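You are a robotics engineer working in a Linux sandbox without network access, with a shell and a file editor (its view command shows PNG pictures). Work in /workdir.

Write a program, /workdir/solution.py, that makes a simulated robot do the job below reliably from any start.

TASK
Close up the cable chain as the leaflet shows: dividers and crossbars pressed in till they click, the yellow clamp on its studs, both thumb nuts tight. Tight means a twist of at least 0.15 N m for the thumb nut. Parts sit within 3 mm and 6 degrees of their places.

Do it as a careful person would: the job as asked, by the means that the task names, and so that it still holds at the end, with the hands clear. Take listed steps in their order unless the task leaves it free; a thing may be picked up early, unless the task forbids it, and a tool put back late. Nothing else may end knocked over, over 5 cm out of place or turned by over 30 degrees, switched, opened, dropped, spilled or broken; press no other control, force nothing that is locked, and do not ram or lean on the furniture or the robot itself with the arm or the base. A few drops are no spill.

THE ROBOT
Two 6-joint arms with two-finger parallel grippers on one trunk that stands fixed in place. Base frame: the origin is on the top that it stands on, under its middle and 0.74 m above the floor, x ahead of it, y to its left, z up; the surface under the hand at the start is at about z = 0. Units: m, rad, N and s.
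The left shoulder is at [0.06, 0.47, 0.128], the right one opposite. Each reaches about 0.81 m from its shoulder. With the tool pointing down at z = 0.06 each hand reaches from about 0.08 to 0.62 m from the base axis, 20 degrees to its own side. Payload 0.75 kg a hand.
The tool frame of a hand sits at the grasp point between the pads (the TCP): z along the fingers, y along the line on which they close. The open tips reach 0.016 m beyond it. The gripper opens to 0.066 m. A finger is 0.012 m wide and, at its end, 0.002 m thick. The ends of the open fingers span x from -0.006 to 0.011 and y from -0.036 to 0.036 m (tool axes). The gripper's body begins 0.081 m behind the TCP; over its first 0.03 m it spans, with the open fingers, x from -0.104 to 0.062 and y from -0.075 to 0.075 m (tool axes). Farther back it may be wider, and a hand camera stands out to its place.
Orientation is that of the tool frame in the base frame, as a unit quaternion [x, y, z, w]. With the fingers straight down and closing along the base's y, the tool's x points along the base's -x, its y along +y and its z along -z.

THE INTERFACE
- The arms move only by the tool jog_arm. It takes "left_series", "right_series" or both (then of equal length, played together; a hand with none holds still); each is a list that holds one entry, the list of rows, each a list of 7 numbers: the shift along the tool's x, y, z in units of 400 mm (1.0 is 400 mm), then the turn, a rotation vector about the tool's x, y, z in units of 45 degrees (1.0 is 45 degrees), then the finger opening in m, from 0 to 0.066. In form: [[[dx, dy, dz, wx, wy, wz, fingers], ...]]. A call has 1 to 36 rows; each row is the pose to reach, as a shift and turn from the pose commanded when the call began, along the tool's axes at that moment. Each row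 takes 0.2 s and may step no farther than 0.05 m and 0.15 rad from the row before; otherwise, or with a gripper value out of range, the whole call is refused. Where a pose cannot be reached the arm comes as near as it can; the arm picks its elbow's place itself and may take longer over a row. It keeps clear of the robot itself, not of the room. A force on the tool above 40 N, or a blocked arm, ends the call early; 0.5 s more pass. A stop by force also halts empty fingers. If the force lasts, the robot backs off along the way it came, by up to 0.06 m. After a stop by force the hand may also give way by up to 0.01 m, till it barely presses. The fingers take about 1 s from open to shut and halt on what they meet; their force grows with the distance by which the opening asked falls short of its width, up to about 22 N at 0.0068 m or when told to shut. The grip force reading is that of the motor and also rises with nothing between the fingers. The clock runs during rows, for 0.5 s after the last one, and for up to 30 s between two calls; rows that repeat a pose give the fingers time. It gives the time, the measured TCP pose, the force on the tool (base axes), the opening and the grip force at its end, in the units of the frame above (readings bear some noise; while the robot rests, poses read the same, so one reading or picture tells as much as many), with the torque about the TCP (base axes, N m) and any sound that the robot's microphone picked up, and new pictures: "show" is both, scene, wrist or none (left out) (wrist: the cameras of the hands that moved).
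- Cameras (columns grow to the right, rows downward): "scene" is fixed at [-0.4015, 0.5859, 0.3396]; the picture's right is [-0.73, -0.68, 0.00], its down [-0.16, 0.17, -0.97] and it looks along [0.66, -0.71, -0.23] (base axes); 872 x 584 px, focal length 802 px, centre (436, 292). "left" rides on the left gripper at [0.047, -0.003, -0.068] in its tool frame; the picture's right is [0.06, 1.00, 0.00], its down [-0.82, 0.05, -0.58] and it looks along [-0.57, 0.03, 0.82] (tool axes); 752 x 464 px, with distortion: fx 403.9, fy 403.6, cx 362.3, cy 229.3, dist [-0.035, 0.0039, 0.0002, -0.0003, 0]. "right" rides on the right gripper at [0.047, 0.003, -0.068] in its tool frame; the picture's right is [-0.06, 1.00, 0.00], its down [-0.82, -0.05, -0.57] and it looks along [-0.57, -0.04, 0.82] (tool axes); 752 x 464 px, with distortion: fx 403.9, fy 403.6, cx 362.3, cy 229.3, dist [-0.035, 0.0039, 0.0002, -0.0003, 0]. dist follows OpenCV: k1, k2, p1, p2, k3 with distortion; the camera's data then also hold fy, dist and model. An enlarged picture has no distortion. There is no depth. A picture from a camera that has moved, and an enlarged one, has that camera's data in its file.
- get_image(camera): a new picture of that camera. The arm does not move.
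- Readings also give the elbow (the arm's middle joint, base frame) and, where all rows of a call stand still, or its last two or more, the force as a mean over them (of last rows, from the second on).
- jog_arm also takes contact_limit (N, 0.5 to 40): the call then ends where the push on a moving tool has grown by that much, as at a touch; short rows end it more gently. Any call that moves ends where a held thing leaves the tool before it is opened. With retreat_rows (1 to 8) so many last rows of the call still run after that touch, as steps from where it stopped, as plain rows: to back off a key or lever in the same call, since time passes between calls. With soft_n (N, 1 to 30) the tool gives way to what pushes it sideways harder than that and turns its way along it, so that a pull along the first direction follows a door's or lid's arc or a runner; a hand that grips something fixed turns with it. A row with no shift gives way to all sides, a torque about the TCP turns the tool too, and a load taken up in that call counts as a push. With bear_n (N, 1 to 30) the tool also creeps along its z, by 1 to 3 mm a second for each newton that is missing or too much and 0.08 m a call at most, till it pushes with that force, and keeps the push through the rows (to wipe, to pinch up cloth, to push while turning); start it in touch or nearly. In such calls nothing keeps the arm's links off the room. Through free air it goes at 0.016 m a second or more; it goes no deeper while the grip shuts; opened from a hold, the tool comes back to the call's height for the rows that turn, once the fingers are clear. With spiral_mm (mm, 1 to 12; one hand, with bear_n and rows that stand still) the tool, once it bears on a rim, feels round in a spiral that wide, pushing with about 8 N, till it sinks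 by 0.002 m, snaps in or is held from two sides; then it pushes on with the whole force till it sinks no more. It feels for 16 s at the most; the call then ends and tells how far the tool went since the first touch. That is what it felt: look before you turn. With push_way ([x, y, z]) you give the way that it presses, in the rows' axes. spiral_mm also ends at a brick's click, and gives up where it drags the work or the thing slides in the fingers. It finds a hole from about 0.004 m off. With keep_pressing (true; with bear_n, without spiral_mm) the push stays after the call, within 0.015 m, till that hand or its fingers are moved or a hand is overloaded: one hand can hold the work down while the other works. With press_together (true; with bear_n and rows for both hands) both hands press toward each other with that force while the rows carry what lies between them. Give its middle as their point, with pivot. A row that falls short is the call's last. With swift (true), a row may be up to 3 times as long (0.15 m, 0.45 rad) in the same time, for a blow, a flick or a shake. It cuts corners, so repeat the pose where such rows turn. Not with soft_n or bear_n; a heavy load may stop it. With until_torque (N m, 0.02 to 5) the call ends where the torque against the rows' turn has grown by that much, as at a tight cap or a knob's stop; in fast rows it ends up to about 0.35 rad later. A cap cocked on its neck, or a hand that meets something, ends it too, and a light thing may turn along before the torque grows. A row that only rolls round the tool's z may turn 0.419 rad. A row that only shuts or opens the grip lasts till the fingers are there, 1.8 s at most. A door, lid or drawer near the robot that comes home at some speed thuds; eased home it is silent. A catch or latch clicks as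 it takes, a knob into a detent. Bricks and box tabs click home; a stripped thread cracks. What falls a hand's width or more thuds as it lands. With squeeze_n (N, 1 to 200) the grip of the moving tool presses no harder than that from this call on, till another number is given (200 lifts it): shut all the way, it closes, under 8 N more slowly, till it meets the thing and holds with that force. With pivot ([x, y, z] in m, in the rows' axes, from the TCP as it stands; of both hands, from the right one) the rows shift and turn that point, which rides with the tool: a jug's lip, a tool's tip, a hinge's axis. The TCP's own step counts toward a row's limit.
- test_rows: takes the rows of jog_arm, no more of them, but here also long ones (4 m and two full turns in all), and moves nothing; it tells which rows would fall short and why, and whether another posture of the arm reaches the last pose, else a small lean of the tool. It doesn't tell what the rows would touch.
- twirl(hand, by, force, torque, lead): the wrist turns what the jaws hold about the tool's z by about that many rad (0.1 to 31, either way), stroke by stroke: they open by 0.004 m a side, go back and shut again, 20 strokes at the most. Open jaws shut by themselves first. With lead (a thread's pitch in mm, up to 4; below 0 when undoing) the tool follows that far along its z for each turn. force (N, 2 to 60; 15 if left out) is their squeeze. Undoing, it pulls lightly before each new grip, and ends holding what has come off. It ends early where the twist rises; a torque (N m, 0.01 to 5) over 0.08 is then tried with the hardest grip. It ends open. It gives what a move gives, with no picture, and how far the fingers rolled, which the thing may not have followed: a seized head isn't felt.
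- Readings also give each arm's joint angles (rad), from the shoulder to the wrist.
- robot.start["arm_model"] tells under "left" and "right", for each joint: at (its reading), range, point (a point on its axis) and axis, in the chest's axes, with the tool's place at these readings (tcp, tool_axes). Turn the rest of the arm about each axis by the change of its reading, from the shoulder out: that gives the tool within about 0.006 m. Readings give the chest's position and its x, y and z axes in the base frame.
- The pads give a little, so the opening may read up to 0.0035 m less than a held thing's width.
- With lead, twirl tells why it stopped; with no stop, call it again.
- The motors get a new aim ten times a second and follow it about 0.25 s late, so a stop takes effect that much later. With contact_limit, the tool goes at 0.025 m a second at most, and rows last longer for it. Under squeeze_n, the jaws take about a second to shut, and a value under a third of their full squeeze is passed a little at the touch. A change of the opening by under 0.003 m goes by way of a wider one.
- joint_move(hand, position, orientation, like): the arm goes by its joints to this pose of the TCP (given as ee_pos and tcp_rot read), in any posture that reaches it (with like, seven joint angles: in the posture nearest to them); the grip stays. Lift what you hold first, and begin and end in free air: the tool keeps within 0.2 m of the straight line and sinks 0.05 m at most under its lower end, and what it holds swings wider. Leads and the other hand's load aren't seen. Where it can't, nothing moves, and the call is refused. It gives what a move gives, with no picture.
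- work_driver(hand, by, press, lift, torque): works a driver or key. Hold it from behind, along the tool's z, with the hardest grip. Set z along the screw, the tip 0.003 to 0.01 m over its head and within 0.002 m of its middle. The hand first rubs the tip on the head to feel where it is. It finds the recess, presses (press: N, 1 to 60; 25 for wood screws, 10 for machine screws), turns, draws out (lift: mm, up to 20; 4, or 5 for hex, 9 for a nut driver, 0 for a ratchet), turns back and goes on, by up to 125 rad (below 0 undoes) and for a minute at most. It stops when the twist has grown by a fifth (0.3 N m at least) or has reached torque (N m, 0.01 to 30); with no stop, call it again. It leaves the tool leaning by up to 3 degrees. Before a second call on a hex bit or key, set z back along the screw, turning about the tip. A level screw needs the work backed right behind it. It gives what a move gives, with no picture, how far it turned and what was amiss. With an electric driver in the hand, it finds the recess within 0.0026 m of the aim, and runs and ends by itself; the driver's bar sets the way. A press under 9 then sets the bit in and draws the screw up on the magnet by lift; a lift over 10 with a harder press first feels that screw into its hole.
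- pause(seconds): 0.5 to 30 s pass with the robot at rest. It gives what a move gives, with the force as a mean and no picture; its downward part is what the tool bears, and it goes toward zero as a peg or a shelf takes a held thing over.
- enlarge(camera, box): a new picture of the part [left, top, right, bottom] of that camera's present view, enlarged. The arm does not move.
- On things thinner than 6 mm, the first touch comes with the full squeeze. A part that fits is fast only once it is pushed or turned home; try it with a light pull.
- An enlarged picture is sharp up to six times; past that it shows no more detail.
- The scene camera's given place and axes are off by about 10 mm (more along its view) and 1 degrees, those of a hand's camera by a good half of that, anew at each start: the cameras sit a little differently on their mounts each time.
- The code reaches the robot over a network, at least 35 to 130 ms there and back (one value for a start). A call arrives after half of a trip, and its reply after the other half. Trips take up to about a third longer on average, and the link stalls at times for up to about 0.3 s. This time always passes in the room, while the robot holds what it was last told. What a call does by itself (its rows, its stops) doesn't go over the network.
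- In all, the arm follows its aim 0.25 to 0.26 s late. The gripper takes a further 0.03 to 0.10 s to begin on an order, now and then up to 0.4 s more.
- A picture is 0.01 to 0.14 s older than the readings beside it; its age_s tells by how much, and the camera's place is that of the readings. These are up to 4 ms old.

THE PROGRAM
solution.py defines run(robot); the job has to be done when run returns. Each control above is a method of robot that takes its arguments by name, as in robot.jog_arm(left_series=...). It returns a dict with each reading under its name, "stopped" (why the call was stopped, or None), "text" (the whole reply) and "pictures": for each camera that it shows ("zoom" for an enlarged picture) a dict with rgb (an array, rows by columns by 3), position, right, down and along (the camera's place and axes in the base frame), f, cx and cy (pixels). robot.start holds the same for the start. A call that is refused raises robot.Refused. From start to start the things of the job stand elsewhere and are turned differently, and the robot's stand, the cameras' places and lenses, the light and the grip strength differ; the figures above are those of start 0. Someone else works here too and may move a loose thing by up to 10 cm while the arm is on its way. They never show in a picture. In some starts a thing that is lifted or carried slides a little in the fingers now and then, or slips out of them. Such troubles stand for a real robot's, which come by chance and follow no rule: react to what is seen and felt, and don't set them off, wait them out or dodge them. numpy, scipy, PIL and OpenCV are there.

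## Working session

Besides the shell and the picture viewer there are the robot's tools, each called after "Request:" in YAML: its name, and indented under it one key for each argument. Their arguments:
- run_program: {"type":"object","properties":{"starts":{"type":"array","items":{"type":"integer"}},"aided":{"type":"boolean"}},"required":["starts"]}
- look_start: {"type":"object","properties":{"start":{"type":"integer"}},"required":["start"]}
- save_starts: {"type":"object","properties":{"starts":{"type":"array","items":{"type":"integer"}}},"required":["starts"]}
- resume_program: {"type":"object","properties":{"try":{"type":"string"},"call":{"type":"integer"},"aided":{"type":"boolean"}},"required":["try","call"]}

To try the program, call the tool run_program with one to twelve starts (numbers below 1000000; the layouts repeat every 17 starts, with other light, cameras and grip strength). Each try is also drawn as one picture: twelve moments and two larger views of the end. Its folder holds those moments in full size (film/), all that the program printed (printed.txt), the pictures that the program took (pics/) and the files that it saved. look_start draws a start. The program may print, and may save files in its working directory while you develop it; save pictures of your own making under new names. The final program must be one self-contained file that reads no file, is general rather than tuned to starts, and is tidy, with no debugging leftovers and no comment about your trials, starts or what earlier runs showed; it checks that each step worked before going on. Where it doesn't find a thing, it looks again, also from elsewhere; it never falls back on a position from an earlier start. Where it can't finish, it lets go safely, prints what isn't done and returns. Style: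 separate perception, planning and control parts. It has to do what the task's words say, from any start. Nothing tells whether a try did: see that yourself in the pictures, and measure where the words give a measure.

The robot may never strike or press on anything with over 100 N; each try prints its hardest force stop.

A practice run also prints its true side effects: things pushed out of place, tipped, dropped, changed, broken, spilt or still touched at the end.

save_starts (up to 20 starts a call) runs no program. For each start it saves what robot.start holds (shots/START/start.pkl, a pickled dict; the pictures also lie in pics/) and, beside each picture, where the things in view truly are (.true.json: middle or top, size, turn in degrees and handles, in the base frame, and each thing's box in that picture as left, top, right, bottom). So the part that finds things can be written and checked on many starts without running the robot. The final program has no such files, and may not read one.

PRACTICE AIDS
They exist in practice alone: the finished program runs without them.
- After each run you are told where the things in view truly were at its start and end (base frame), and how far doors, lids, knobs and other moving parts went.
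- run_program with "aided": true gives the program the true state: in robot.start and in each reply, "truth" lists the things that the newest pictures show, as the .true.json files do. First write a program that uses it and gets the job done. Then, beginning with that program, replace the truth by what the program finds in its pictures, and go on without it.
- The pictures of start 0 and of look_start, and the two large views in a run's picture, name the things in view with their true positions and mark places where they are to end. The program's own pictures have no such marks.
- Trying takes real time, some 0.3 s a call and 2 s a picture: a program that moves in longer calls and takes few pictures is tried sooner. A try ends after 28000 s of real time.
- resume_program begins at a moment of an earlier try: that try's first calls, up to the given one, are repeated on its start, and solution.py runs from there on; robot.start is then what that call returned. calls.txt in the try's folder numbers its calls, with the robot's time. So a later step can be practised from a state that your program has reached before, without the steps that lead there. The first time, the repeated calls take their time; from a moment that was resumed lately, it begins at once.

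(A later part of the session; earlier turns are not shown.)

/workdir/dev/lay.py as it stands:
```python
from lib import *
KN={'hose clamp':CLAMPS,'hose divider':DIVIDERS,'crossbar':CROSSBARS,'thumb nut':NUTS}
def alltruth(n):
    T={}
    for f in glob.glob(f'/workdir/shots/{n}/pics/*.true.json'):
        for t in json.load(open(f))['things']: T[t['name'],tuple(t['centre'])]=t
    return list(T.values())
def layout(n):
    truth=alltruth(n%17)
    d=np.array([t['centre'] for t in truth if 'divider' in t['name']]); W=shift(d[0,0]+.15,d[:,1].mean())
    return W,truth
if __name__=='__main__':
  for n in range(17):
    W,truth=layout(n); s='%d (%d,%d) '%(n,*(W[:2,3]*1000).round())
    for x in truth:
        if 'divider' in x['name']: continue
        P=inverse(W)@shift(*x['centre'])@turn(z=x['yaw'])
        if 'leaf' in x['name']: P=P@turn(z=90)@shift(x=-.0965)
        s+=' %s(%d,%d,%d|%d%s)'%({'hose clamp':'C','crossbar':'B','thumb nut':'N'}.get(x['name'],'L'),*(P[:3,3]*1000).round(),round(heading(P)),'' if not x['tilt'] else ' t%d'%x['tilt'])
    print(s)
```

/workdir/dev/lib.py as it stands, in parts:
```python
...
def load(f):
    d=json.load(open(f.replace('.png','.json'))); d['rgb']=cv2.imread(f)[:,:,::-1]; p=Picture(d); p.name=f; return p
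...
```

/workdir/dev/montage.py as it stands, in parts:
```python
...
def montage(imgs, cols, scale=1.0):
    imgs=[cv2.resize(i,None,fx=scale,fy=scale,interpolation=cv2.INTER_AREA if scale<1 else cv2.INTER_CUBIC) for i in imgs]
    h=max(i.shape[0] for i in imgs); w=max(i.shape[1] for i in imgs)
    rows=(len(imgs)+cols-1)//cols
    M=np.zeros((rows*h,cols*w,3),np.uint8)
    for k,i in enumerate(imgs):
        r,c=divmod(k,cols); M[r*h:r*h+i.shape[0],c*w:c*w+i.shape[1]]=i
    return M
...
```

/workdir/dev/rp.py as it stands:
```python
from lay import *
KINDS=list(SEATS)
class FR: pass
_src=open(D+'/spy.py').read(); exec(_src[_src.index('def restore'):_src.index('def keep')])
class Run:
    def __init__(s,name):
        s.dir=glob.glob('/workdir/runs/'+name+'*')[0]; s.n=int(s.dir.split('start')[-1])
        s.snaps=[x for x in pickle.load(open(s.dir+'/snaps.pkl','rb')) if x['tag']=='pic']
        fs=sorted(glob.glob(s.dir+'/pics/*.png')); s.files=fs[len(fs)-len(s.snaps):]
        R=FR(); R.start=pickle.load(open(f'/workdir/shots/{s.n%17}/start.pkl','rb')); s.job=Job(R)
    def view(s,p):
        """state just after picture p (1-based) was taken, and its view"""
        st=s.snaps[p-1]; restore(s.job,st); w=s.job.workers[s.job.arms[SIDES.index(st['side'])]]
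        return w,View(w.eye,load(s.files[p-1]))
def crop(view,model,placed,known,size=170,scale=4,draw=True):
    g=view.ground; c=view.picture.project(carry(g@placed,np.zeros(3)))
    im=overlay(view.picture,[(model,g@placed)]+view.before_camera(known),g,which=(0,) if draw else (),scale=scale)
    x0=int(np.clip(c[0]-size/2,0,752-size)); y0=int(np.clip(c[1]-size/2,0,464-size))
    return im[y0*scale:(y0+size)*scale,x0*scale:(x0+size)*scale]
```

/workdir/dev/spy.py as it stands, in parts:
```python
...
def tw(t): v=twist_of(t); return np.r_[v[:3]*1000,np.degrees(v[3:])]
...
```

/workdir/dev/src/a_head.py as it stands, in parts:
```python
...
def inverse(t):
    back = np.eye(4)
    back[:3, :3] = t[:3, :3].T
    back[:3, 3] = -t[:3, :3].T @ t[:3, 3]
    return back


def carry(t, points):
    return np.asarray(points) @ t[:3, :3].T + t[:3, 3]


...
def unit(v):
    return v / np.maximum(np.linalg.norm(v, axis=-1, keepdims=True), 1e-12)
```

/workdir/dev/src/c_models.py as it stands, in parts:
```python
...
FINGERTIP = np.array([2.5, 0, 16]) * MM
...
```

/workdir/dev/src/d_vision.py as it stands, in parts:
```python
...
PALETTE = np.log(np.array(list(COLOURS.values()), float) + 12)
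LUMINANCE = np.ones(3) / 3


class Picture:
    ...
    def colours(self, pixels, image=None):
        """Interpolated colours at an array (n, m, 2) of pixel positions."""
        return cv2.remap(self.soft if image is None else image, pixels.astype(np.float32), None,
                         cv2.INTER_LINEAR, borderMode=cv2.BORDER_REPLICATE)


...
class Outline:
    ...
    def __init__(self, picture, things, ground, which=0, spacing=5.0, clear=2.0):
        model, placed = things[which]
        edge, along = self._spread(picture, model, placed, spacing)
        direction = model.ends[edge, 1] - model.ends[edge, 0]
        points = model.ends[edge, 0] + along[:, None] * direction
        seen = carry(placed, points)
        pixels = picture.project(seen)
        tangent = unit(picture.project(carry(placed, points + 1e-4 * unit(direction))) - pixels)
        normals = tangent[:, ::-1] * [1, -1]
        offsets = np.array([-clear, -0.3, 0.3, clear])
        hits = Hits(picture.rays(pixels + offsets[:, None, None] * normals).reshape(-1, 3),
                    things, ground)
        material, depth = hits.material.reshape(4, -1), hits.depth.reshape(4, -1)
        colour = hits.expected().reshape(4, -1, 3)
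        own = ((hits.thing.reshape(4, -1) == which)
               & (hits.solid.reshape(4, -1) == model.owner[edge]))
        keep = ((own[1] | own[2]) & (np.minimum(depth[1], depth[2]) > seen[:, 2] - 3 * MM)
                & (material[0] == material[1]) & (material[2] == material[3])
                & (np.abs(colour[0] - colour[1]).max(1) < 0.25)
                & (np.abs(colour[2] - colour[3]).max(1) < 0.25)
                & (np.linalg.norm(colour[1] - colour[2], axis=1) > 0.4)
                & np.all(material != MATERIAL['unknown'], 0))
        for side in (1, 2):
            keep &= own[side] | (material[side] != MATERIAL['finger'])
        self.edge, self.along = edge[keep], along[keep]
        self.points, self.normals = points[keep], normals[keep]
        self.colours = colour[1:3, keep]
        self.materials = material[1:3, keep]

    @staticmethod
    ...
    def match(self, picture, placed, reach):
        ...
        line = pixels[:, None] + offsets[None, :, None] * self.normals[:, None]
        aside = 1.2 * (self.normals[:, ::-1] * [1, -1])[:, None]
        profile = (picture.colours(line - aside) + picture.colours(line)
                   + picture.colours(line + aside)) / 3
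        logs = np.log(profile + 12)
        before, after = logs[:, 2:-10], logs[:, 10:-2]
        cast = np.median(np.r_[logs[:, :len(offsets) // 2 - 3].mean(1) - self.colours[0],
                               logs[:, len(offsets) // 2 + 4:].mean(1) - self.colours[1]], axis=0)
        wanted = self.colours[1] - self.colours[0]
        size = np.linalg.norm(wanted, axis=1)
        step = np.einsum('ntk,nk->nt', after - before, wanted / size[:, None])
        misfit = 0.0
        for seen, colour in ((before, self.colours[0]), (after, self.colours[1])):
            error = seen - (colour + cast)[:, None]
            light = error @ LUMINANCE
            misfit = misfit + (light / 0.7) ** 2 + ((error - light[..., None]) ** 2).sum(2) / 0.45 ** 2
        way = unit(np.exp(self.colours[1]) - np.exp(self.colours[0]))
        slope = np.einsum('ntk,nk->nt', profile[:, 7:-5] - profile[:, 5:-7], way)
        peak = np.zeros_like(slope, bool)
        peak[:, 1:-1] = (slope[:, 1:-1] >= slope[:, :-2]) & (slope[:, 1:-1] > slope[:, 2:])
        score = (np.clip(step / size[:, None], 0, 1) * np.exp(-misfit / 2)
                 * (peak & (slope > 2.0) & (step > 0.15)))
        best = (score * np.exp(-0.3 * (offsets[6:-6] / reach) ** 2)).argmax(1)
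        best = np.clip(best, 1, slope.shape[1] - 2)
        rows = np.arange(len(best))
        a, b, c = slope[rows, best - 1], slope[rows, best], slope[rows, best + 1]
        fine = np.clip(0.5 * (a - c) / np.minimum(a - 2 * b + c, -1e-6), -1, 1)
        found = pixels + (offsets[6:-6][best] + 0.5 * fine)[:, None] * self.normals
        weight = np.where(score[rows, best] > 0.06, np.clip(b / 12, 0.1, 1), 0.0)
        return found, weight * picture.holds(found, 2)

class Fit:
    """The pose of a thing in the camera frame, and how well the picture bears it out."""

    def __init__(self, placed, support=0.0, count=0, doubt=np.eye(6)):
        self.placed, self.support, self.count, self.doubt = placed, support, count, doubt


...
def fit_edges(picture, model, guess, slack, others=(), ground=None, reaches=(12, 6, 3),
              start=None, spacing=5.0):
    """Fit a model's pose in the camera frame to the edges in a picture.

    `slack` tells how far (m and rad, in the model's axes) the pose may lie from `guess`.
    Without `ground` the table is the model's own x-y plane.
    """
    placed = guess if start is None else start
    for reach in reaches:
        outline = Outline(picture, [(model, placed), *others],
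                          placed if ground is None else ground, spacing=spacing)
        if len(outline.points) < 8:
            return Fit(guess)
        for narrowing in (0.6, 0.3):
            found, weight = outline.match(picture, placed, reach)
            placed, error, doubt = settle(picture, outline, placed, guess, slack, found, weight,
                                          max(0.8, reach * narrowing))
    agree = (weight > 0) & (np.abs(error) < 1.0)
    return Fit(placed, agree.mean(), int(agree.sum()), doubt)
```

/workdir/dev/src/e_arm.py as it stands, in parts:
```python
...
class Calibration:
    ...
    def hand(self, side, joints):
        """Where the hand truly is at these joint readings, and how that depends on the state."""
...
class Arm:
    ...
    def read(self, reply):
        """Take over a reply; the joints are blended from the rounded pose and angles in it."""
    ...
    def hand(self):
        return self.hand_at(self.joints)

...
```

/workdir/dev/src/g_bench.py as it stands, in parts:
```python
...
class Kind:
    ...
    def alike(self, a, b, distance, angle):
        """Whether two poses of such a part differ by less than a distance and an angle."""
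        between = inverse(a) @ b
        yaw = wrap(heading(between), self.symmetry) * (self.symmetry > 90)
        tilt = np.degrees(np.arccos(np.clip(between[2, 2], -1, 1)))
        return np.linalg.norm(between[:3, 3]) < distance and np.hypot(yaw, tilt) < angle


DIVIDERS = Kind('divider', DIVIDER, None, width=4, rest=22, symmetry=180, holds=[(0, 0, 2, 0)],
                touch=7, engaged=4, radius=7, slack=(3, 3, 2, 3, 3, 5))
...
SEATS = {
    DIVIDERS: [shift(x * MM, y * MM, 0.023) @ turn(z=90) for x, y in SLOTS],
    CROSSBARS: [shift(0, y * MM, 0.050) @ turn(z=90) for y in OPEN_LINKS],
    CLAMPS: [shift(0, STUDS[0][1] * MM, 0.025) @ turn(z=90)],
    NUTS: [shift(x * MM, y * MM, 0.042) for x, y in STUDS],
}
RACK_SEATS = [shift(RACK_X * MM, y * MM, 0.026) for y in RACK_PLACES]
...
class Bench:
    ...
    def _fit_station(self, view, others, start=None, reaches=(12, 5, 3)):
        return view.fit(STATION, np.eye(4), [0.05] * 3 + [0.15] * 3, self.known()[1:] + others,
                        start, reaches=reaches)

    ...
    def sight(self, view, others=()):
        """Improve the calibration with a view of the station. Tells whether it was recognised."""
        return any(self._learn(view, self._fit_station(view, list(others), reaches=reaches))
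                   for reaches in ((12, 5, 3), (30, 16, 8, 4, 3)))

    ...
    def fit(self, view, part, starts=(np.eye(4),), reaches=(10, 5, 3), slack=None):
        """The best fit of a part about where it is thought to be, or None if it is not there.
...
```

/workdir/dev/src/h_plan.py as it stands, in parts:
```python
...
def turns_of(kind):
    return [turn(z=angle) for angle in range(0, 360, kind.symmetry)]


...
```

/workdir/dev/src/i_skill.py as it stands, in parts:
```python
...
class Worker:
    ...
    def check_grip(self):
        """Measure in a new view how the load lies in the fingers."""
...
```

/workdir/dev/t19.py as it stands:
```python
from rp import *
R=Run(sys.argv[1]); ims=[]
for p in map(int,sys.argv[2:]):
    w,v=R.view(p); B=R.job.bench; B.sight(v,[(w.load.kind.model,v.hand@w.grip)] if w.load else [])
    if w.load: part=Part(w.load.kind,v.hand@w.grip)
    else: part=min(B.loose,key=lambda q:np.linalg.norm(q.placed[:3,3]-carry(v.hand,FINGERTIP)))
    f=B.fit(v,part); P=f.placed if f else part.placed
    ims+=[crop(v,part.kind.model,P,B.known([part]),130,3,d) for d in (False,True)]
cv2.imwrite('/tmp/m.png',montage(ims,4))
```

View /tmp/m.png

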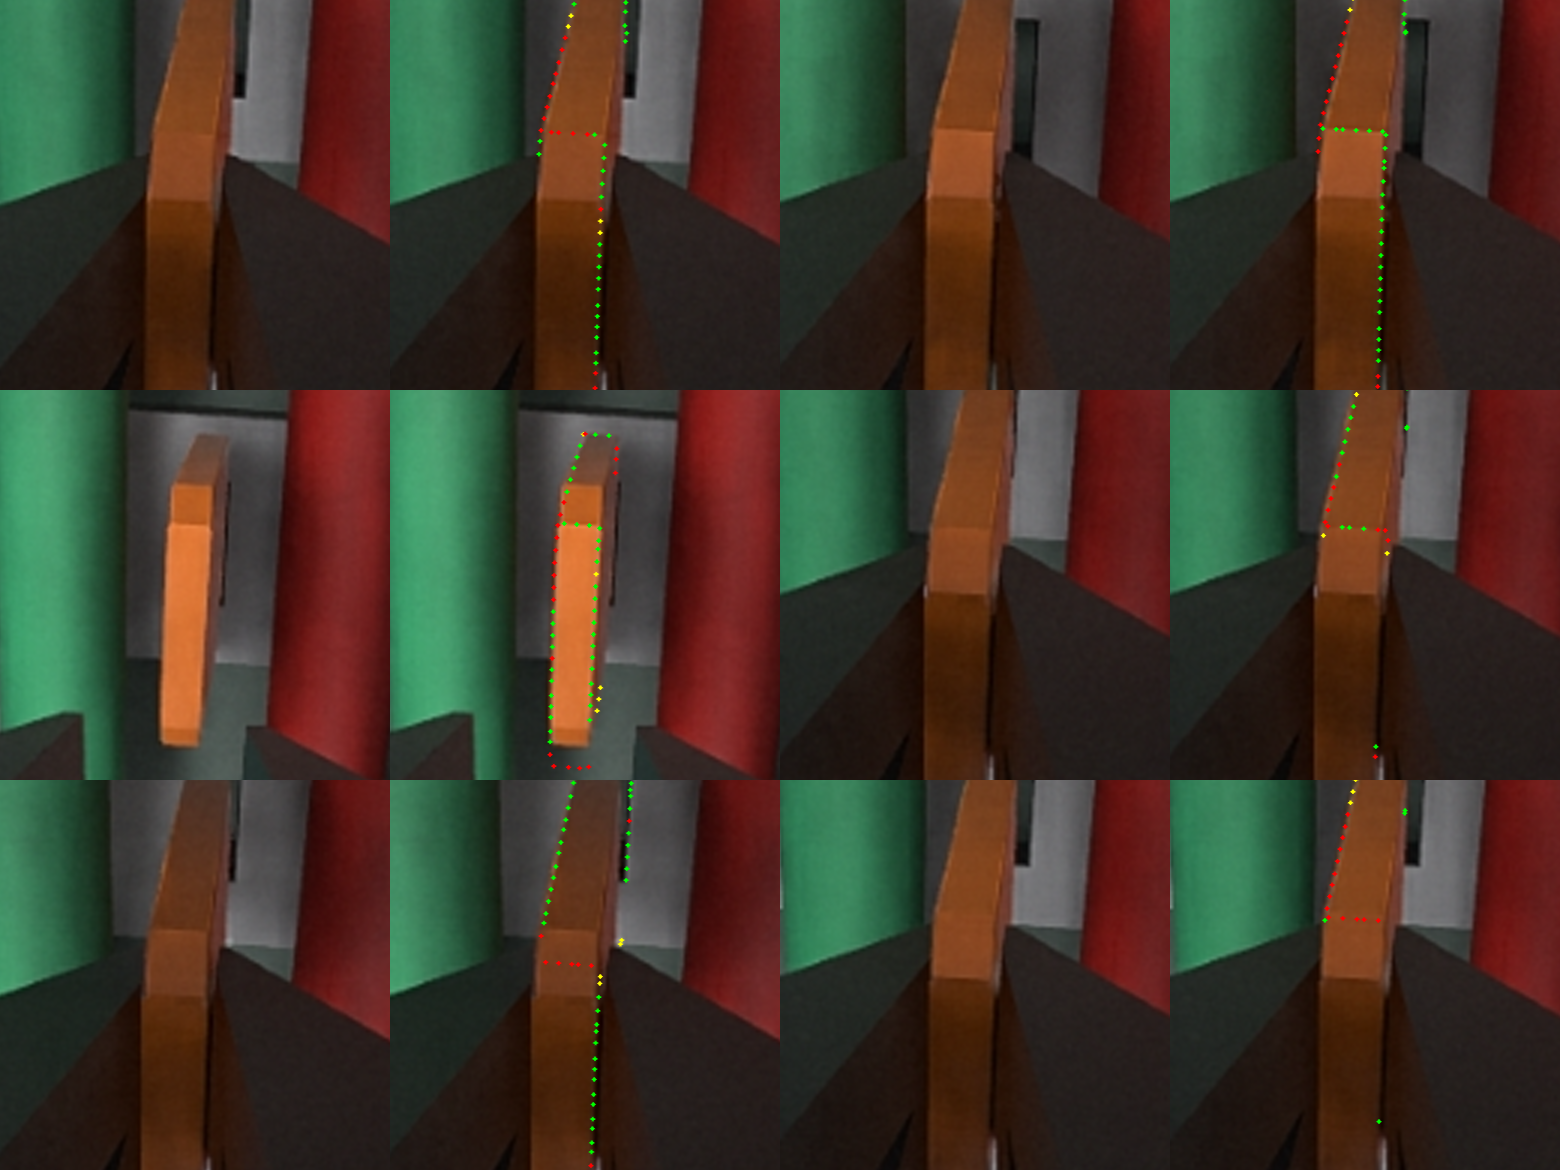

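```bash
cd /workdir/dev; cat > t20.py <<'EOF'
from rp import *
ims=[]
for name,ps in (('032_start120',(15,16,35)),('032_start121',(15,16,30)),('032_start125',(15,16,22))):
    R=Run(name)
    for p in ps:
        im=cv2.imread(R.files[p-1]); ims.append(im[60:350,310:450])
cv2.imwrite('/tmp/m.png',montage(ims,5,2.2))
EOF
python3 t20.py; grep -n "MISHAP\|!" ../runs/032_start121/trace.txt ../runs/032_start125/trace.txt | cut -c1-150 | head -50
```

```text
../runs/032_start121/trace.txt:36:[47 98s p16]    ! None heard: snap
../runs/032_start121/trace.txt:60:[72 129s p22]    ! None heard: snap
../runs/032_start121/trace.txt:80:[93 157s p27]    ! None heard: snap
../runs/032_start121/trace.txt:101:[120 190s p32]    ! None heard: snap
../runs/032_start121/trace.txt:107:[124 194s p33]  MISHAP the divider is not in its place
../runs/032_start121/trace.txt:118:[137 214s p36]  MISHAP right arm fell short of its goal
../runs/032_start121/trace.txt:134:[153 233s p39]  MISHAP a divider is not where it was
../runs/032_start121/trace.txt:150:[171 255s p43]    ! None heard: snap
../runs/032_start121/trace.txt:164:[184 268s p46]    ! None heard: pop
../runs/032_start121/trace.txt:178:[204 288s p49]    ! None heard: snap
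../runs/032_start125/trace.txt:34:[44 90s p16]    ! None heard: snap
../runs/032_start125/trace.txt:54:[65 117s p21]    ! None heard: snap
../runs/032_start125/trace.txt:74:[86 145s p26]    ! None heard: snap
../runs/032_start125/trace.txt:86:[95 158s p29]  MISHAP a divider is not where it was
../runs/032_start125/trace.txt:110:[131 197s p34]    ! None heard: snap
../runs/032_start125/trace.txt:113:[132 198s p34]    ! None heard: pop
../runs/032_start125/trace.txt:117:[135 200s p35]  MISHAP the divider is not in its place
../runs/032_start125/trace.txt:133:[155 228s p39]    ! None heard: snap
../runs/032_start125/trace.txt:153:[174 252s p44]    ! None heard: snap
../runs/032_start125/trace.txt:224:[371 773s p119]  MISHAP a divider was not found
../runs/032_start125/trace.txt:292:[567 1292s p193]  MISHAP a divider was not found
../runs/032_start125/trace.txt:312:[614 1441s p209]  MISHAP left arm fell short of its goal
```

View /tmp/m.png

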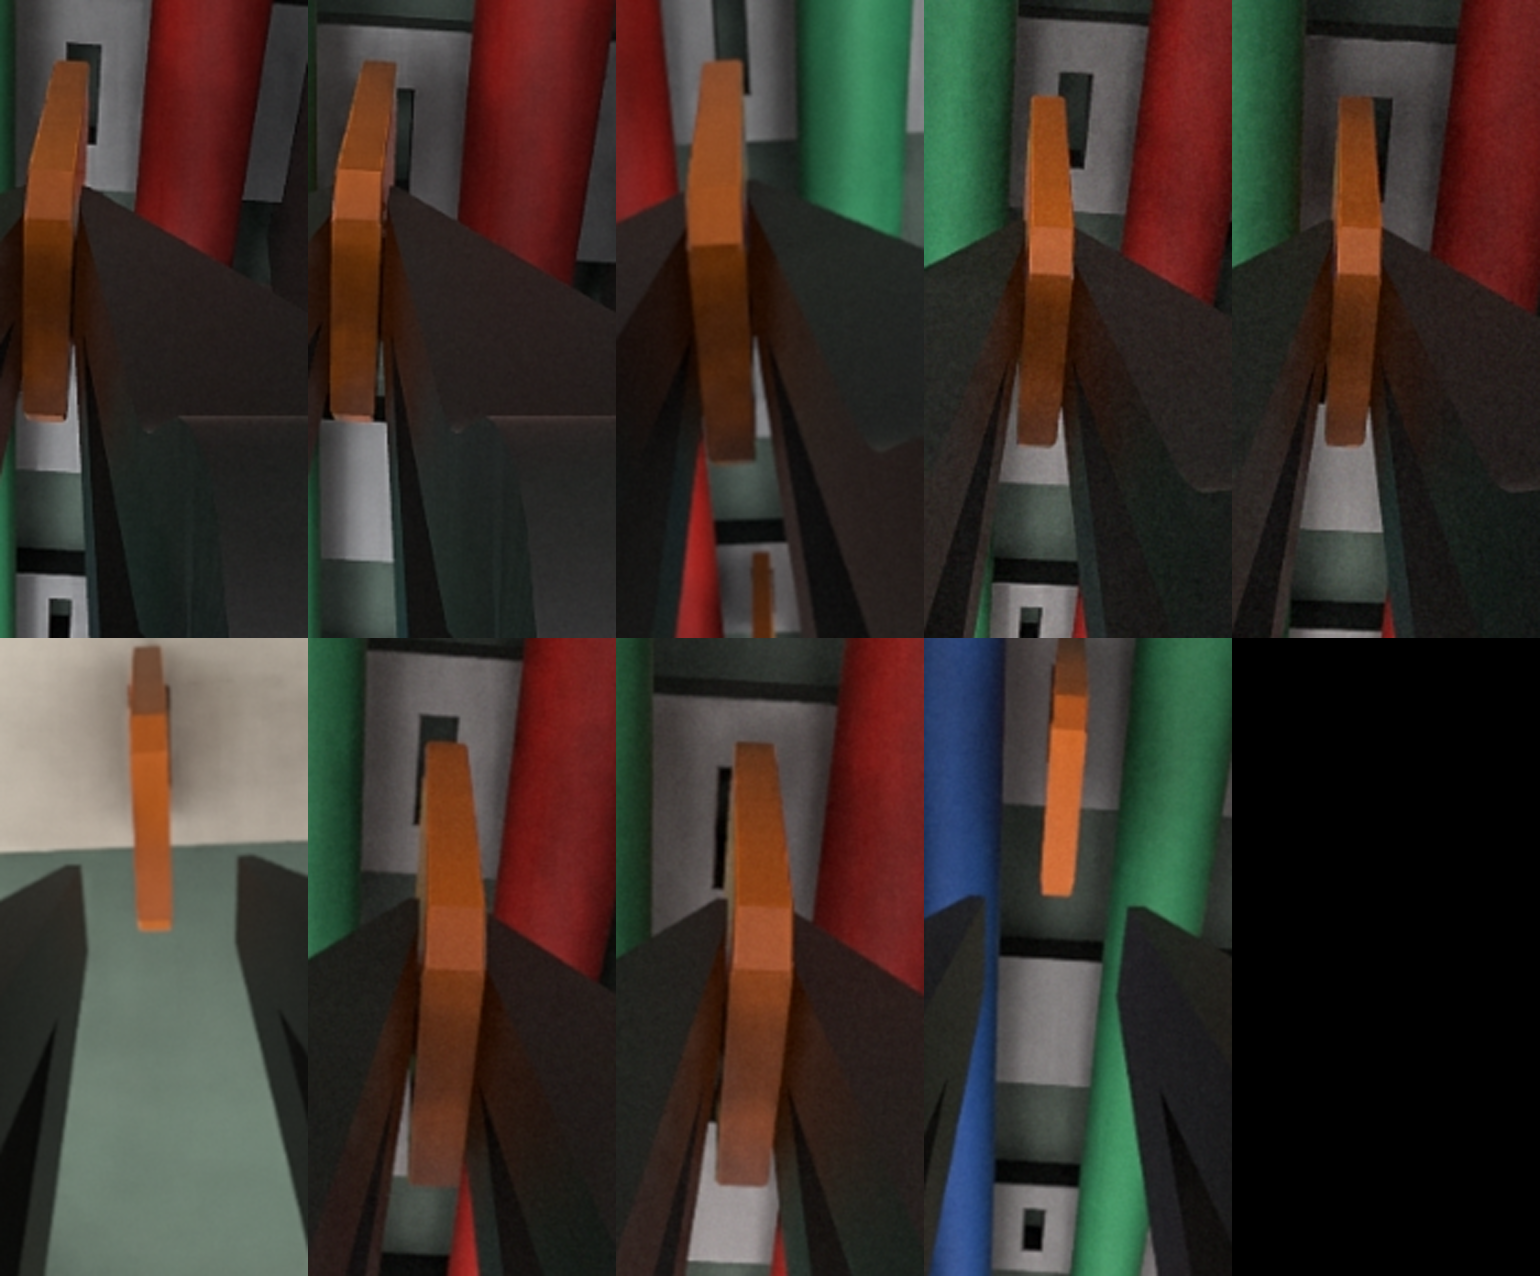

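```bash
cd /workdir/dev; cat > t21.py <<'EOF'
from rp import *
# benchmark: station sights, rack / seated dividers, held dividers
S=[];E=[];H=[]; t=time.time()
for name in ('032_start120','032_start121','032_start125'):
    R=Run(name); B=R.job.bench; last=None
    for p in range(13,45):
        w,v=R.view(p); oth=[(w.load.kind.model,v.hand@w.grip)] if w.load else []
        f=B._fit_station(v,oth); S.append((f.support,f.count)); B.sight(v,oth)
        if w.load:
            if last is None: last=w.grip
            w.grip=last
            try:
                w.look=lambda: v; w.check_grip(); H.append(tw(inverse(last)@w.grip)[[0,2,4]])
            except Mishap: H.append([99]*3)
            continue
        last=None
        if not B.loose: continue
        tip=carry(v.hand,FINGERTIP); part=min(B.loose,key=lambda q:np.linalg.norm(q.placed[:3,3]-tip))
        seat=min(RACK_SEATS+SEATS[DIVIDERS],key=lambda s:np.linalg.norm((s-part.placed)[:3,3]))
        if part.kind is not DIVIDERS or np.linalg.norm(tip[:2]-seat[:2,3])>.05: continue
        f=B.fit(v,part)
        if f is None: E.append([99]*6+[0]); continue
        e=min((tw(inverse(seat@t)@f.placed) for t in turns_of(DIVIDERS)),key=lambda e:abs(e[5])+abs(e[3])+abs(e[4])); E.append([*e,f.support])
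S,E,H=map(np.array,(S,E,H)); q=lambda A:np.percentile(np.abs(A),[50,90,100],axis=0)
print('station support pct',np.percentile(S[:,0],[0,10,50,90]),'count',np.median(S[:,1]),'t %.0f'%(time.time()-t))
print('standing',len(E),'fail',(E[:,0]==99).sum(),'support',np.percentile(E[:,6],[0,10,50]),'\n',q(E[E[:,0]<99,:6]))
print('held',len(H),'fail',(H[:,0]==99).sum(),'\n',q(H[H[:,0]<99]))
EOF
python3 t21.py; cp src/d_vision.py src_old/d_vision_v1.py; python3 - <<'EOF'
p='/workdir/dev/src/d_vision.py'; s=open(p).read()
old=s[s.index("        wanted = self.colours[1] - self.colours[0]"):s.index("        best = (score * np.exp")]
new='''        wanted = (self.colours[1] - self.colours[0]) @ SHADOWLESS
        step = np.einsum('ntk,nk->nt', (after - before) @ SHADOWLESS,
                         wanted / np.square(wanted).sum(1, keepdims=True))
        step[self.crease] = np.abs(step[self.crease])
        misfit = 0.0
        for seen, colour in ((before, self.colours[0]), (after, self.colours[1])):
            error = seen - (colour + cast)[:, None]
            light = error @ LUMINANCE
            misfit = misfit + (light / 0.7) ** 2 + ((error - light[..., None]) ** 2).sum(2) / 0.45 ** 2
        way = unit(profile[:, 10:-2] - profile[:, 2:-10])
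        slope = np.einsum('ntk,ntk->nt', profile[:, 7:-5] - profile[:, 5:-7], way)
        peak = np.zeros_like(slope, bool)
        peak[:, 1:-1] = (slope[:, 1:-1] >= slope[:, :-2]) & (slope[:, 1:-1] > slope[:, 2:])
        distinct = np.linalg.norm(after - before, axis=2) > 0.15
        score = np.clip(step, 0, 1) * np.exp(-misfit / 2) * (peak & distinct & (slope > 2.0))
'''
s=s.replace(old,new)
s=s.replace('''LUMINANCE = np.ones(3) / 3
''','''LUMINANCE = np.ones(3) / 3
SHADOWLESS = np.eye(3) - 0.5 * LUMINANCE    # halves what lightness adds to a colour's logarithm
''')
s=s.replace("axis=1) > 0.4)","axis=1) > 0.25)")
s=s.replace("        self.materials = material[1:3, keep]\n","        self.crease = (own[1] & own[2])[keep]\n")
s=s.replace('''    return Fit(placed, agree.mean(), int(agree.sum()), doubt)''','''    spread = np.linalg.inv(outline.normals.T @ outline.normals + 10 * np.eye(2))
    rarity = np.einsum('nk,nk->n', outline.normals @ spread, outline.normals)
    return Fit(placed, np.average(agree, weights=rarity), int(agree.sum()), doubt)''')
s=s.replace('''    """The pose of a thing in the camera frame, and how well the picture bears it out."""''','''    """The pose of a thing, and how well a picture bears it out.

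    `support` is the share of its outline that was found, with all directions counting alike.
    """''')
open(p,'w').write(s)
EOF
python3 t21.py
```

```text
station support pct [0.64 0.68 0.79 0.84] count 560.5 t 31
standing 54 fail 2 support [0.   0.6  0.76] 
 [[0.22 0.07 0.48 0.16 0.26 0.31]
 [1.74 0.31 2.06 0.43 5.79 0.85]
 [2.75 0.52 3.6  1.78 9.4  1.7 ]]
held 42 fail 0 
 [[ 0.39  1.23  0.81]
 [ 2.07  2.56  6.17]
 [ 3.25  4.19 13.74]]
station support pct [0.57 0.7  0.81 0.87] count 597.5 t 29
standing 54 fail 1 support [0.   0.66 0.8 ] 
 [[ 0.12  0.06  0.46  0.2   0.14  0.31]
 [ 1.66  0.3   1.76  0.38  6.08  0.74]
 [ 2.99  0.62  4.21  1.52 10.66  1.12]]
held 42 fail 0 
 [[ 0.16  1.41  0.47]
 [ 1.59  2.83  2.63]
 [ 3.02  4.22 13.09]]
```

```bash
cd /workdir/dev; cat >> t21.py <<'EOF'
if len(sys.argv)>1:
    print(H.round(1).T); print(E[(np.abs(E[:,:6])>[1,1,1.5,2,2,2]).any(1)].round(1))
EOF
python3 t21.py v; sed -i 's/B.known(\[part\]),130,3,d) for d in (False,True)/B.known([part]),230,2,d) for d in (True,)/' t19.py; python3 t19.py 032_start120 13 14 15 16 17 20 21 25 26 30 31 35
```

```text
station support pct [0.57 0.7  0.81 0.87] count 597.5 t 30
standing 54 fail 1 support [0.   0.66 0.8 ] 
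 [[ 0.12  0.06  0.46  0.2   0.14  0.31]
 [ 1.66  0.3   1.76  0.38  6.08  0.74]
 [ 2.99  0.62  4.21  1.52 10.66  1.12]]
held 42 fail 0 
 [[ 0.16  1.41  0.47]
 [ 1.59  2.83  2.63]
 [ 3.02  4.22 13.09]]
[[-0.2 -0.2  0.2  0.3 -0.3  0.  -0.1 -0.   0.2  1.4  0.4 -0.   0.1 -0.  -0.  -0.1 -0.   0.3  0.4  0.3 -0.1  0.   0.2  0.2  0.  -1.6 -1.5 -0.1 -0.   0.1  0.1 -1.5  0.  -3.  -3.  -0.1  0.  -0.2 -2.5 -1.9 -0.5 -0.4]
 [ 1.6  1.6  0.6  0.3 -0.1 -1.   1.5  1.4  2.  -1.6  1.6  1.7  1.5  1.7  1.6  0.8  0.8  0.2  0.   0.2  0.3  0.1  0.2  0.   0.7  3.   2.7  0.8  0.8  1.4  1.4 -2.8 -4.2  3.6  3.7  1.7  1.5  1.7 -1.3 -2.1  1.   0.9]
 [-1.  -1.  -0.1 -0.   0.1  0.2 -0.3 -0.5 -0.4  0.2 -0.4 -0.7 -0.7 -0.7 -0.7  1.4  1.3  0.5  0.4  0.4  0.2  0.   0.9  0.8  0.7 13.  13.1 -0.1 -0.3 -0.3 -0.3  1.2 -0.4  2.6  2.6 -0.   0.  -0.1  6.9  6.2 -0.8 -0.8]]
[[ -0.1   0.3   1.8   0.2  -0.2  -0.9   0.9]
 [ -0.1   0.3   1.6   0.3  -0.1  -0.8   0.9]
 [  0.1  -0.4   1.6  -0.6 -10.7  -0.6   0.6]
 [ -1.9  -0.1   2.4   0.1  -7.5  -0.7   0.7]
 [ -1.9  -0.1   2.3   0.1  -6.6  -0.6   0.7]
 [  3.   -0.2  -0.6   0.4   0.3  -0.1   0.8]
 [  0.6   0.   -1.7  -0.3   1.5   0.2   0.7]
 [  2.8   0.1  -0.5   0.3   0.3  -0.3   0.8]
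 [  1.3  -0.6   1.   -0.    6.4  -0.3   0.6]
 [  1.4   0.5  -0.8   0.2   0.2   0.3   0.8]
 [ 99.   99.   99.   99.   99.   99.    0. ]
 [  1.   -0.1  -0.7  -0.2  -1.   -0.3   0.7]
 [  1.3   0.2  -1.1   0.2  -1.3   0.1   0.7]
 [  1.7  -0.4   2.7  -1.5  -8.8  -0.3   0.7]
 [  2.3  -0.2   3.9  -0.8  -8.   -0.9   0.7]
 [  1.1  -0.1   4.2  -0.9  -4.9  -1.1   0.7]]
```

View /tmp/m.png

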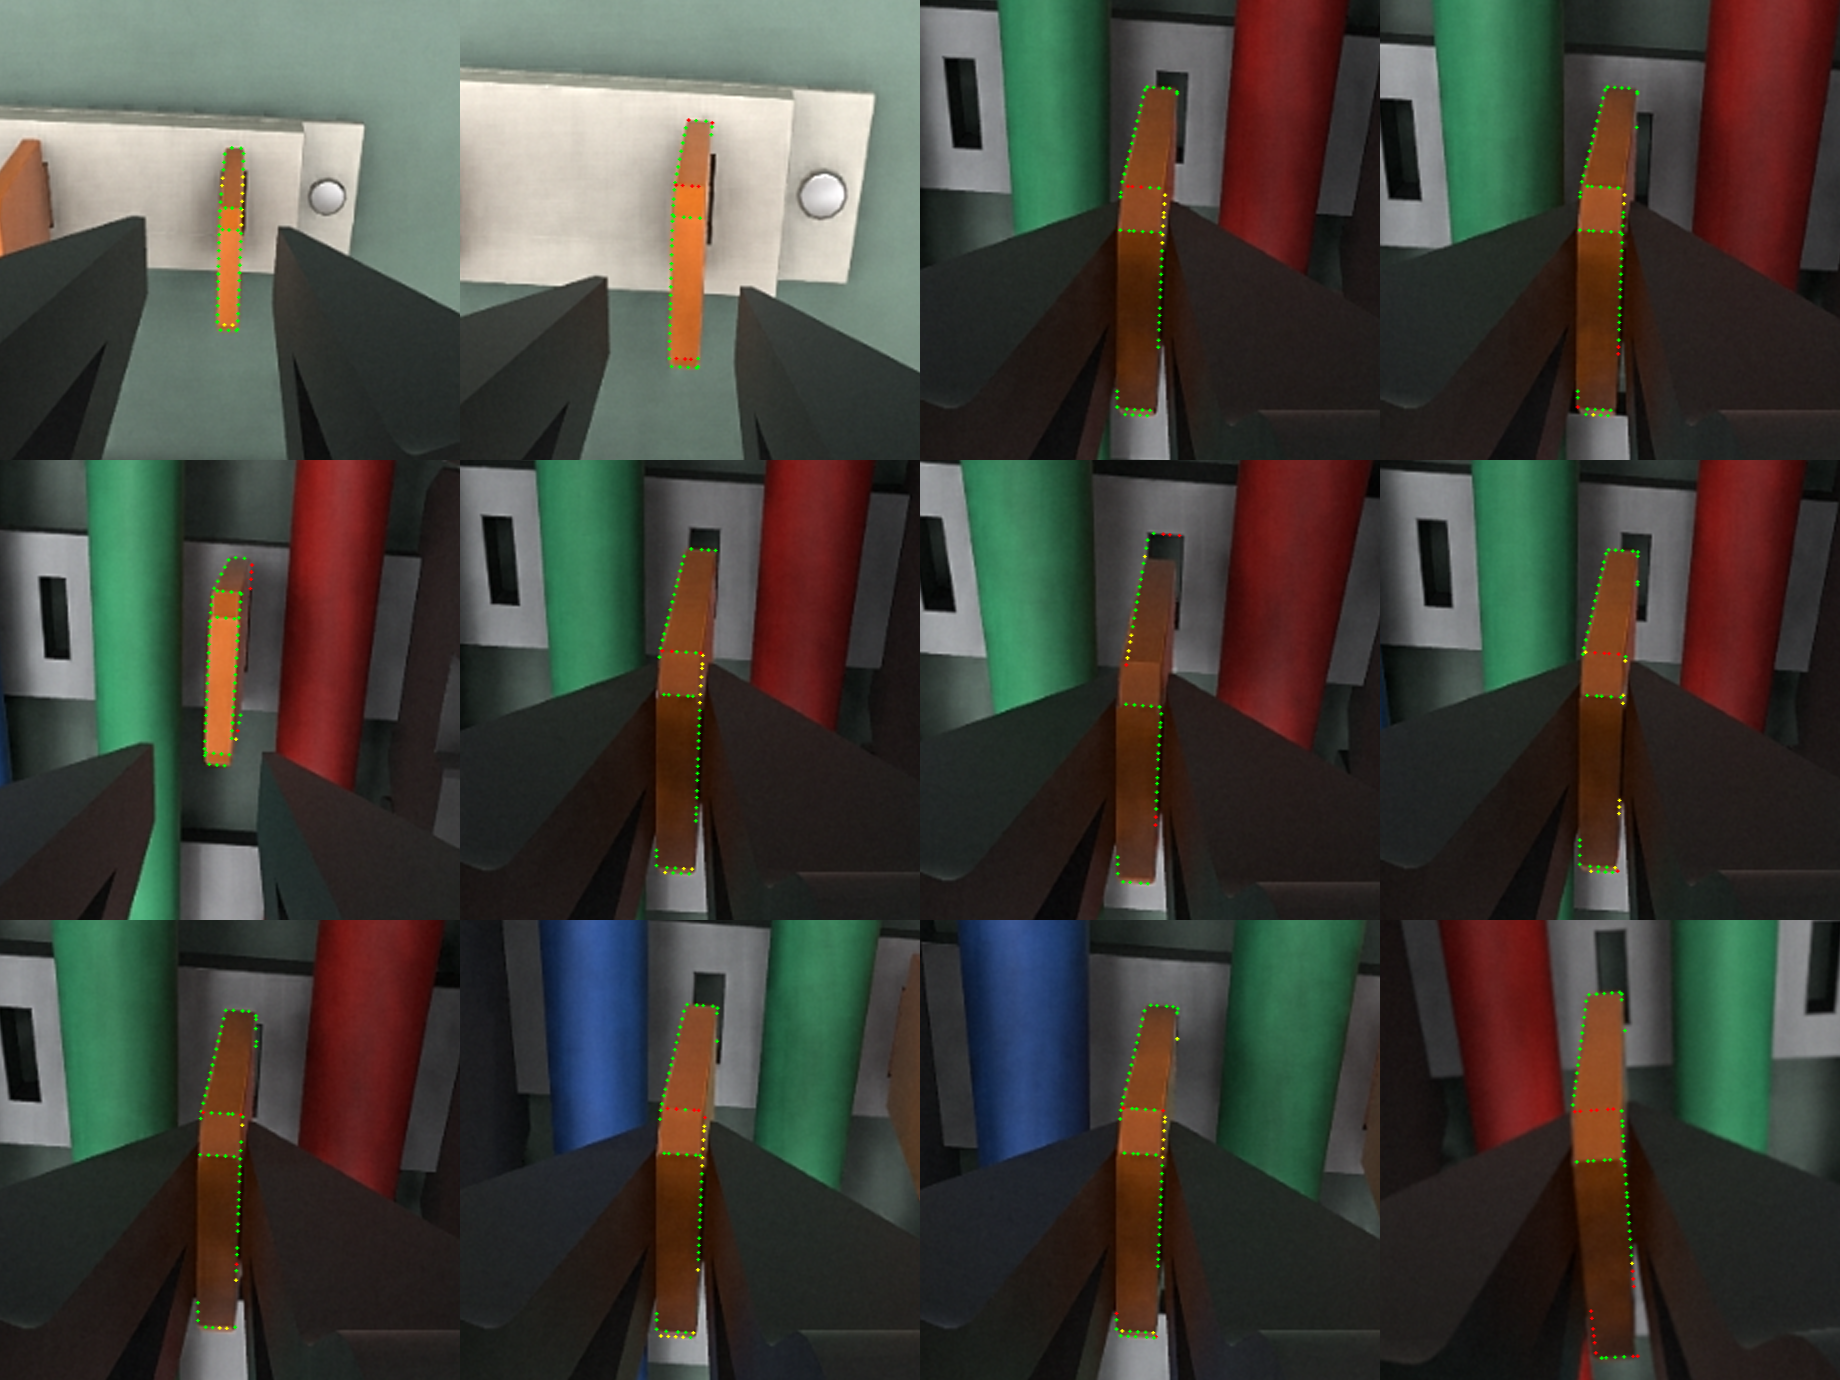

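```bash
cd /workdir/runs; sed -n '96,118p;156,168p' 032_start121/trace.txt | cut -c1-170; echo; sed -n '80,86p;103,117p;305,312p' 032_start125/trace.txt | cut -c1-170; cd ../dev; cat > lg.py <<'EOF'
import pickle,sys,glob,numpy as np
np.set_printoptions(precision=1,suppress=True,linewidth=200)
L=pickle.load(open(glob.glob('/workdir/runs/'+sys.argv[1]+'*')[0]+'/log.pkl','rb'))
for k in range(int(sys.argv[2]),int(sys.argv[3])+1):
    n,kw,r=L[k-1]
    if n!='jog_arm': print(k,n); continue
    h='left' if 'left_series' in kw else 'right'; rows=np.array(kw[h+'_series'][0])*[400,400,400,45,45,45,1000]
    print(k,h[0],len(rows),rows[-1],'pos',np.array(r[h+'_ee_pos'])*1000,'F',r[h+'_wrist_force'],'gap',r[h+'_finger_gap'],'q',np.round(r[h+'_joint angles'],2).tolist(),r['stopped'] or '',[l for l in r['text'].split('\n') if not l.startswith(('left','right','chest','time'))])
EOF
python3 lg.py 032_start120 40 44; python3 lg.py 032_start125 129 133; python3 lg.py 032_start121 135 138; python3 lg.py 032_start125 612 615
```

```text
[108 178s p32]     fit divider 0.77 74 at [-17.8 -28.4  31.4] change [ 1.7  0.1 -2.5  0.3  4.6  0.4]
[116 186s p32]     aim 8 calls [0.3 0.5 0.1]
[117 187s p32]     sink 3.8 0N load [ 0.1  1.8  4.2 -4.4  1.7  0.6] F [-2.  -3.9  2.6]
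[118 188s p32]     sink 2.2 2N load [ 0.2  1.4  1.2 -4.6  2.   0.6] F [-1.4 -2.7  2.6]
[119 189s p32]     sink 1.0 4N load [-0.4  1.4 -1.7 -4.7  2.3  0.6] F [-2.2 -2.6  2.6]
[120 190s p32]    ! None heard: snap
[120 190s p32]     sink 1.0 8N load [ 0.1  2.1 -3.  -4.6  2.3  0.6] F [-2.5 -2.4  7.8]
[120 190s p32]   release
[122 192s p32]   inspect
[124 194s p33]     sight 0.83 818 [-0.3  0.   0.3]
[124 194s p33]     fit divider 0.69 44 at [-17.3 -27.4  20.3] change [ 0.5  0.5  0.3 -1.9  0.7 -0.2]
[124 194s p33]  MISHAP the divider is not in its place
[124 194s p33]  RECOVER
[127 197s p33] ===== divider [-17. -30.  23.]
[127 197s p33]  approach right cost 0.2 margin 6 final True part [-149.7   22.1   25.6] yaw 179>90 lean 0
[129 201s p34]     sight 0.72 259 [  7.3   9.6 -16.4]
[129 201s p34]     fit divider 0.64 37 at [-150.4   22.    26. ] change [-0.7 -0.1  0.3 -0.2 -0.8 -1.3]
[131 203s p35]     sight 0.65 291 [ 1.   3.  -2.5]
[131 203s p35]     fit divider 0.75 90 at [-149.4   22.1   25.8] change [ 1.   0.1 -0.2 -0.5  0.7  1.7]
[134 208s p35]  picked gap 2.8 [-0.8  0.  -0.9  0.   0.2  0. ]
[136 212s p36]     sight 0.82 679 [ 0.8 -0.4  1.1]
[136 212s p36]     fit divider 0.70 62 at [-16.4 -31.2  66.8] change [-1.2  0.1  0.9  0.4  8.8  0. ]
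[137 214s p36]  MISHAP right arm fell short of its goal
[175 258s p44] ===== divider [ -17. -150.   23.]
[175 258s p44]  approach right cost 1.1 margin 3 final True part [-17.3 -27.4  20.3] yaw 91>90 lean 0
[177 260s p45]     sight 0.84 783 [-0.1 -0.1 -0.3]
[177 260s p45]     fit divider 0.87 48 at [-17.  -29.1  19.9] change [-1.6 -0.3 -0.5 -0.6 -0.5 -0. ]
[179 262s p46]     sight 0.80 707 [ 0.3  0.  -0.3]
[179 262s p46]     fit divider 0.80 61 at [-17.  -29.4  20.8] change [-0.4 -0.1  0.9 -0.1 -1.3 -0.4]
[181 264s p46]     aim 1 calls [-0.4  0.3 -0. ]
[182 265s p46]     sink 24.1 2N tips [-19.8 -32.9  21.6] F [-0.8 -0.8  2.5]
[184 268s p46]    ! None heard: pop
[184 268s p46]  picked gap 2.8 [-2.8  0.  -1.7  0.  -2.5  0. ]
[186 271s p47]     sight 0.81 757 [-0.1 -0.2  0.1]
[186 271s p47]     fit divider 0.82 74 at [ -19.  -149.1   56.3] change [ 1.5  0.   1.1 -0.2  0.5  0.2]
[188 272s p48]     sight 0.80 641 [0.1 0.5 0.3]

[90 149s p27] ===== divider [-17. -30.  23.]
[91 153s p27]  approach left cost 0.2 margin 6 final True part [-149.3  -66.4   25.7] yaw -1>90 lean 0
[93 156s p28]     sight 0.69 439 [-1.   0.8 -0.2]
[93 156s p28]     fit divider 0.82 56 at [-149.3  -65.9   25.1] change [ 0.   0.5 -0.5  1.   0.6  1.3]
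[95 158s p29]     sight 0.71 413 [ 0.1  0.1 -0.2]
[95 158s p29]     fit divider NONE at [-149.3  -65.9   25.1]
[95 158s p29]  MISHAP a divider is not where it was
[123 188s p34]     fit divider 0.74 53 at [-16.8 -30.   41.1] change [ 0.1  0.   1.2  0.6 -7.8  0. ]
[125 191s p34]     aim 2 calls [ 0.2  0.5 -0. ]
[126 192s p34]     sink 11.3 0N load [ 0.4 -1.5  9.3  7.9  0.4 -0.4] F [-1.4  4.6  4.2]
[127 193s p34]     sink 3.0 2N load [-0.3  1.   1.7  8.8  1.  -0.4] F [-1.6  3.7  1. ]
[128 194s p34]     sink 1.0 4N load [-0.7  1.1 -0.3  9.   1.  -0.6] F [ 2.5 -2.7 10.5]
[129 195s p34]     sink 1.0 8N load [-1.1  1.6 -0.2  9.2  1.1 -0.5] F [-1.6  3.  11.7]
[130 196s p34]     sink 1.0 12N load [-0.7  1.8 -0.9  9.2  1.1 -0.6] F [ 0.8 -1.7 15.7]
[131 197s p34]    ! None heard: snap
[131 197s p34]     sink 1.0 16N load [-0.1  2.6 -1.   9.2  1.  -0.5] F [-0.9  1.7 18.5]
[131 197s p34]   release
[132 198s p34]    ! None heard: pop
[133 199s p34]   inspect
[135 200s p35]     sight 0.83 787 [-0.1  0.2 -0.1]
[135 200s p35]     fit divider 0.77 87 at [-17.1 -28.2  26. ] change [-0.2  0.1  4.  -1.1  0.2  0.4]
[135 200s p35]  MISHAP the divider is not in its place
[598 1388s p203]     sight 0.77 63 [ 0.7 -1.9  0.5]
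[598 1388s p203]     sight 0.75 63 [ 0.7 -1.7  0.5]
[604 1411s p205]     sight 0.89 487 [ 0.8 -0.7 -0.1]
[606 1416s p206]     sight 0.66 430 [-0.5  0.6  0.1]
[608 1422s p207]     sight 0.73 689 [ 0.1  0.1 -0.2]
[613 1437s p209]     sight 0.86 90 [-1.8 -1.5  1.1]
[613 1437s p209]     sight 0.86 90 [-1.7 -1.5  0.9]
[614 1441s p209]  MISHAP left arm fell short of its goal
40 l 2 [-0.1 -0.8 -0.4  0.3  0.2  0.2  0. ] pos [375.6 111.9  49.7] F [-2.6, 3.3, -0.7] gap 0.0027 q [0.88, 0.55, 0.0, 1.37, -0.07, 1.28, -0.74]  []
41 l 2 [ 0.3 -2.2 17.6  1.5  1.5  0.2  0. ] pos [375.5 112.2  41.2] F [-6.7, 9.2, 0.4] gap 0.0027 q [0.87, 0.58, 0.0, 1.36, -0.07, 1.29, -0.74]  []
42 l 2 [-0.2 -0.   4.3  0.5  0.3 -0.   0. ] pos [375.7 112.2  38.7] F [-4.5, 6.9, 2.6] gap 0.0027 q [0.87, 0.58, 0.0, 1.36, -0.06, 1.29, -0.75]  ['heard: snap']
43 l 1 [ -0.9   2.1 -11.7  -0.9  -1.2  -0.    0. ] pos [375.9 112.   39.6] F [-6.0, 6.7, -1.9] gap 0.0027 q [0.87, 0.58, 0.0, 1.35, -0.06, 1.29, -0.75]  ['heard: pop']
44 l 1 [ 0.   0.   0.   0.   0.   0.  12.6] pos [376.1 111.2  39.9] F [-1.0, 1.2, 0.0] gap 0.0129 q [0.87, 0.58, 0.0, 1.35, -0.06, 1.29, -0.75]  []
129 l 2 [-0.2  1.2  8.2 -0.5 -0.8  0.2  0. ] pos [388.5  -1.   39. ] F [-1.6, 3.0, 11.7] gap 0.0029 q [0.99, 1.17, 0.0, 0.24, -0.08, 1.84, 2.52]  []
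130 l 2 [-0.9  1.3  6.3 -0.5 -0.8 -0.   0. ] pos [388.9  -0.8  38.3] F [0.8, -1.7, 15.7] gap 0.0029 q [0.99, 1.18, 0.0, 0.23, -0.08, 1.84, 2.52]  []
131 l 2 [-0.5  0.5  7.  -0.4 -0.7  0.1  0. ] pos [389.5  -0.1  38.2] F [-0.9, 1.7, 18.5] gap 0.0029 q [0.99, 1.16, 0.0, 0.27, -0.08, 1.82, 2.52]  ['heard: snap']
132 l 1 [ -0.6  -4.4 -38.9   2.5   3.6  -0.5   0. ] pos [388.8   0.7  41.8] F [-1.8, 3.6, 1.0] gap 0.0029 q [0.99, 1.17, 0.0, 0.24, -0.09, 1.84, 2.52]  ['heard: pop']
133 l 1 [ 0.   0.   0.   0.   0.   0.  12.6] pos [389.2   0.7  42.5] F [-1.6, 3.2, -0.4] gap 0.013 q [0.99, 1.17, 0.0, 0.24, -0.09, 1.85, 2.52]  []
135 r 20 [139.9  48.6   7.3  -1.6   2.6  89.7   0. ] pos [284.  -46.8  85.2] F [0.7, 0.8, 21.2] gap 0.0028 q [1.07, 0.44, 0.0, 1.43, 0.03, 1.22, -0.47]  []
136 get_image
137 r 3 [ -0.3  -2.9   4.1   1.4 -10.7   0.4   0. ] pos [286.5 -44.2  85. ] F [-0.7, -0.5, 24.0] gap 0.0028 q [1.04, 0.35, 0.0, 1.61, 0.12, 0.96, -0.54]  []
138 r 20 [-37.7 140.3   9.7  14.7   4.7  88.2   0. ] pos [147.5   0.2  69.5] F [0.1, 1.9, 3.9] gap 0.0028 q [1.44, 0.47, 0.0, 1.44, -0.13, 1.21, 1.52]  []
612 l 24 [ -50.6 -178.2   79.8  -25.7    8.2  134.    66. ] pos [211.  263.4 160.4] F [0.8, 0.1, 3.6] gap 0.0658 q [1.22, -0.43, 0.0, 2.27, -0.39, 1.18, -1.8]  []
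613 get_image
614 l 10 [252.  129.9 128.7   2.4  -2.5   0.2  66. ] pos [493.5 132.  128.5] F [-8.4, 8.6, -2.6] gap 0.0658 q [0.76, 0.55, 0.0, 1.14, -0.27, 1.25, -2.33]  []
615 l 1 [-2.3  0.9 12.4  0.5 -0.8  0.4 66. ] pos [495.5 131.5 117.7] F [-8.4, 6.5, -0.8] gap 0.0658 q [0.75, 0.58, 0.0, 1.13, -0.27, 1.25, -2.33]  []
```

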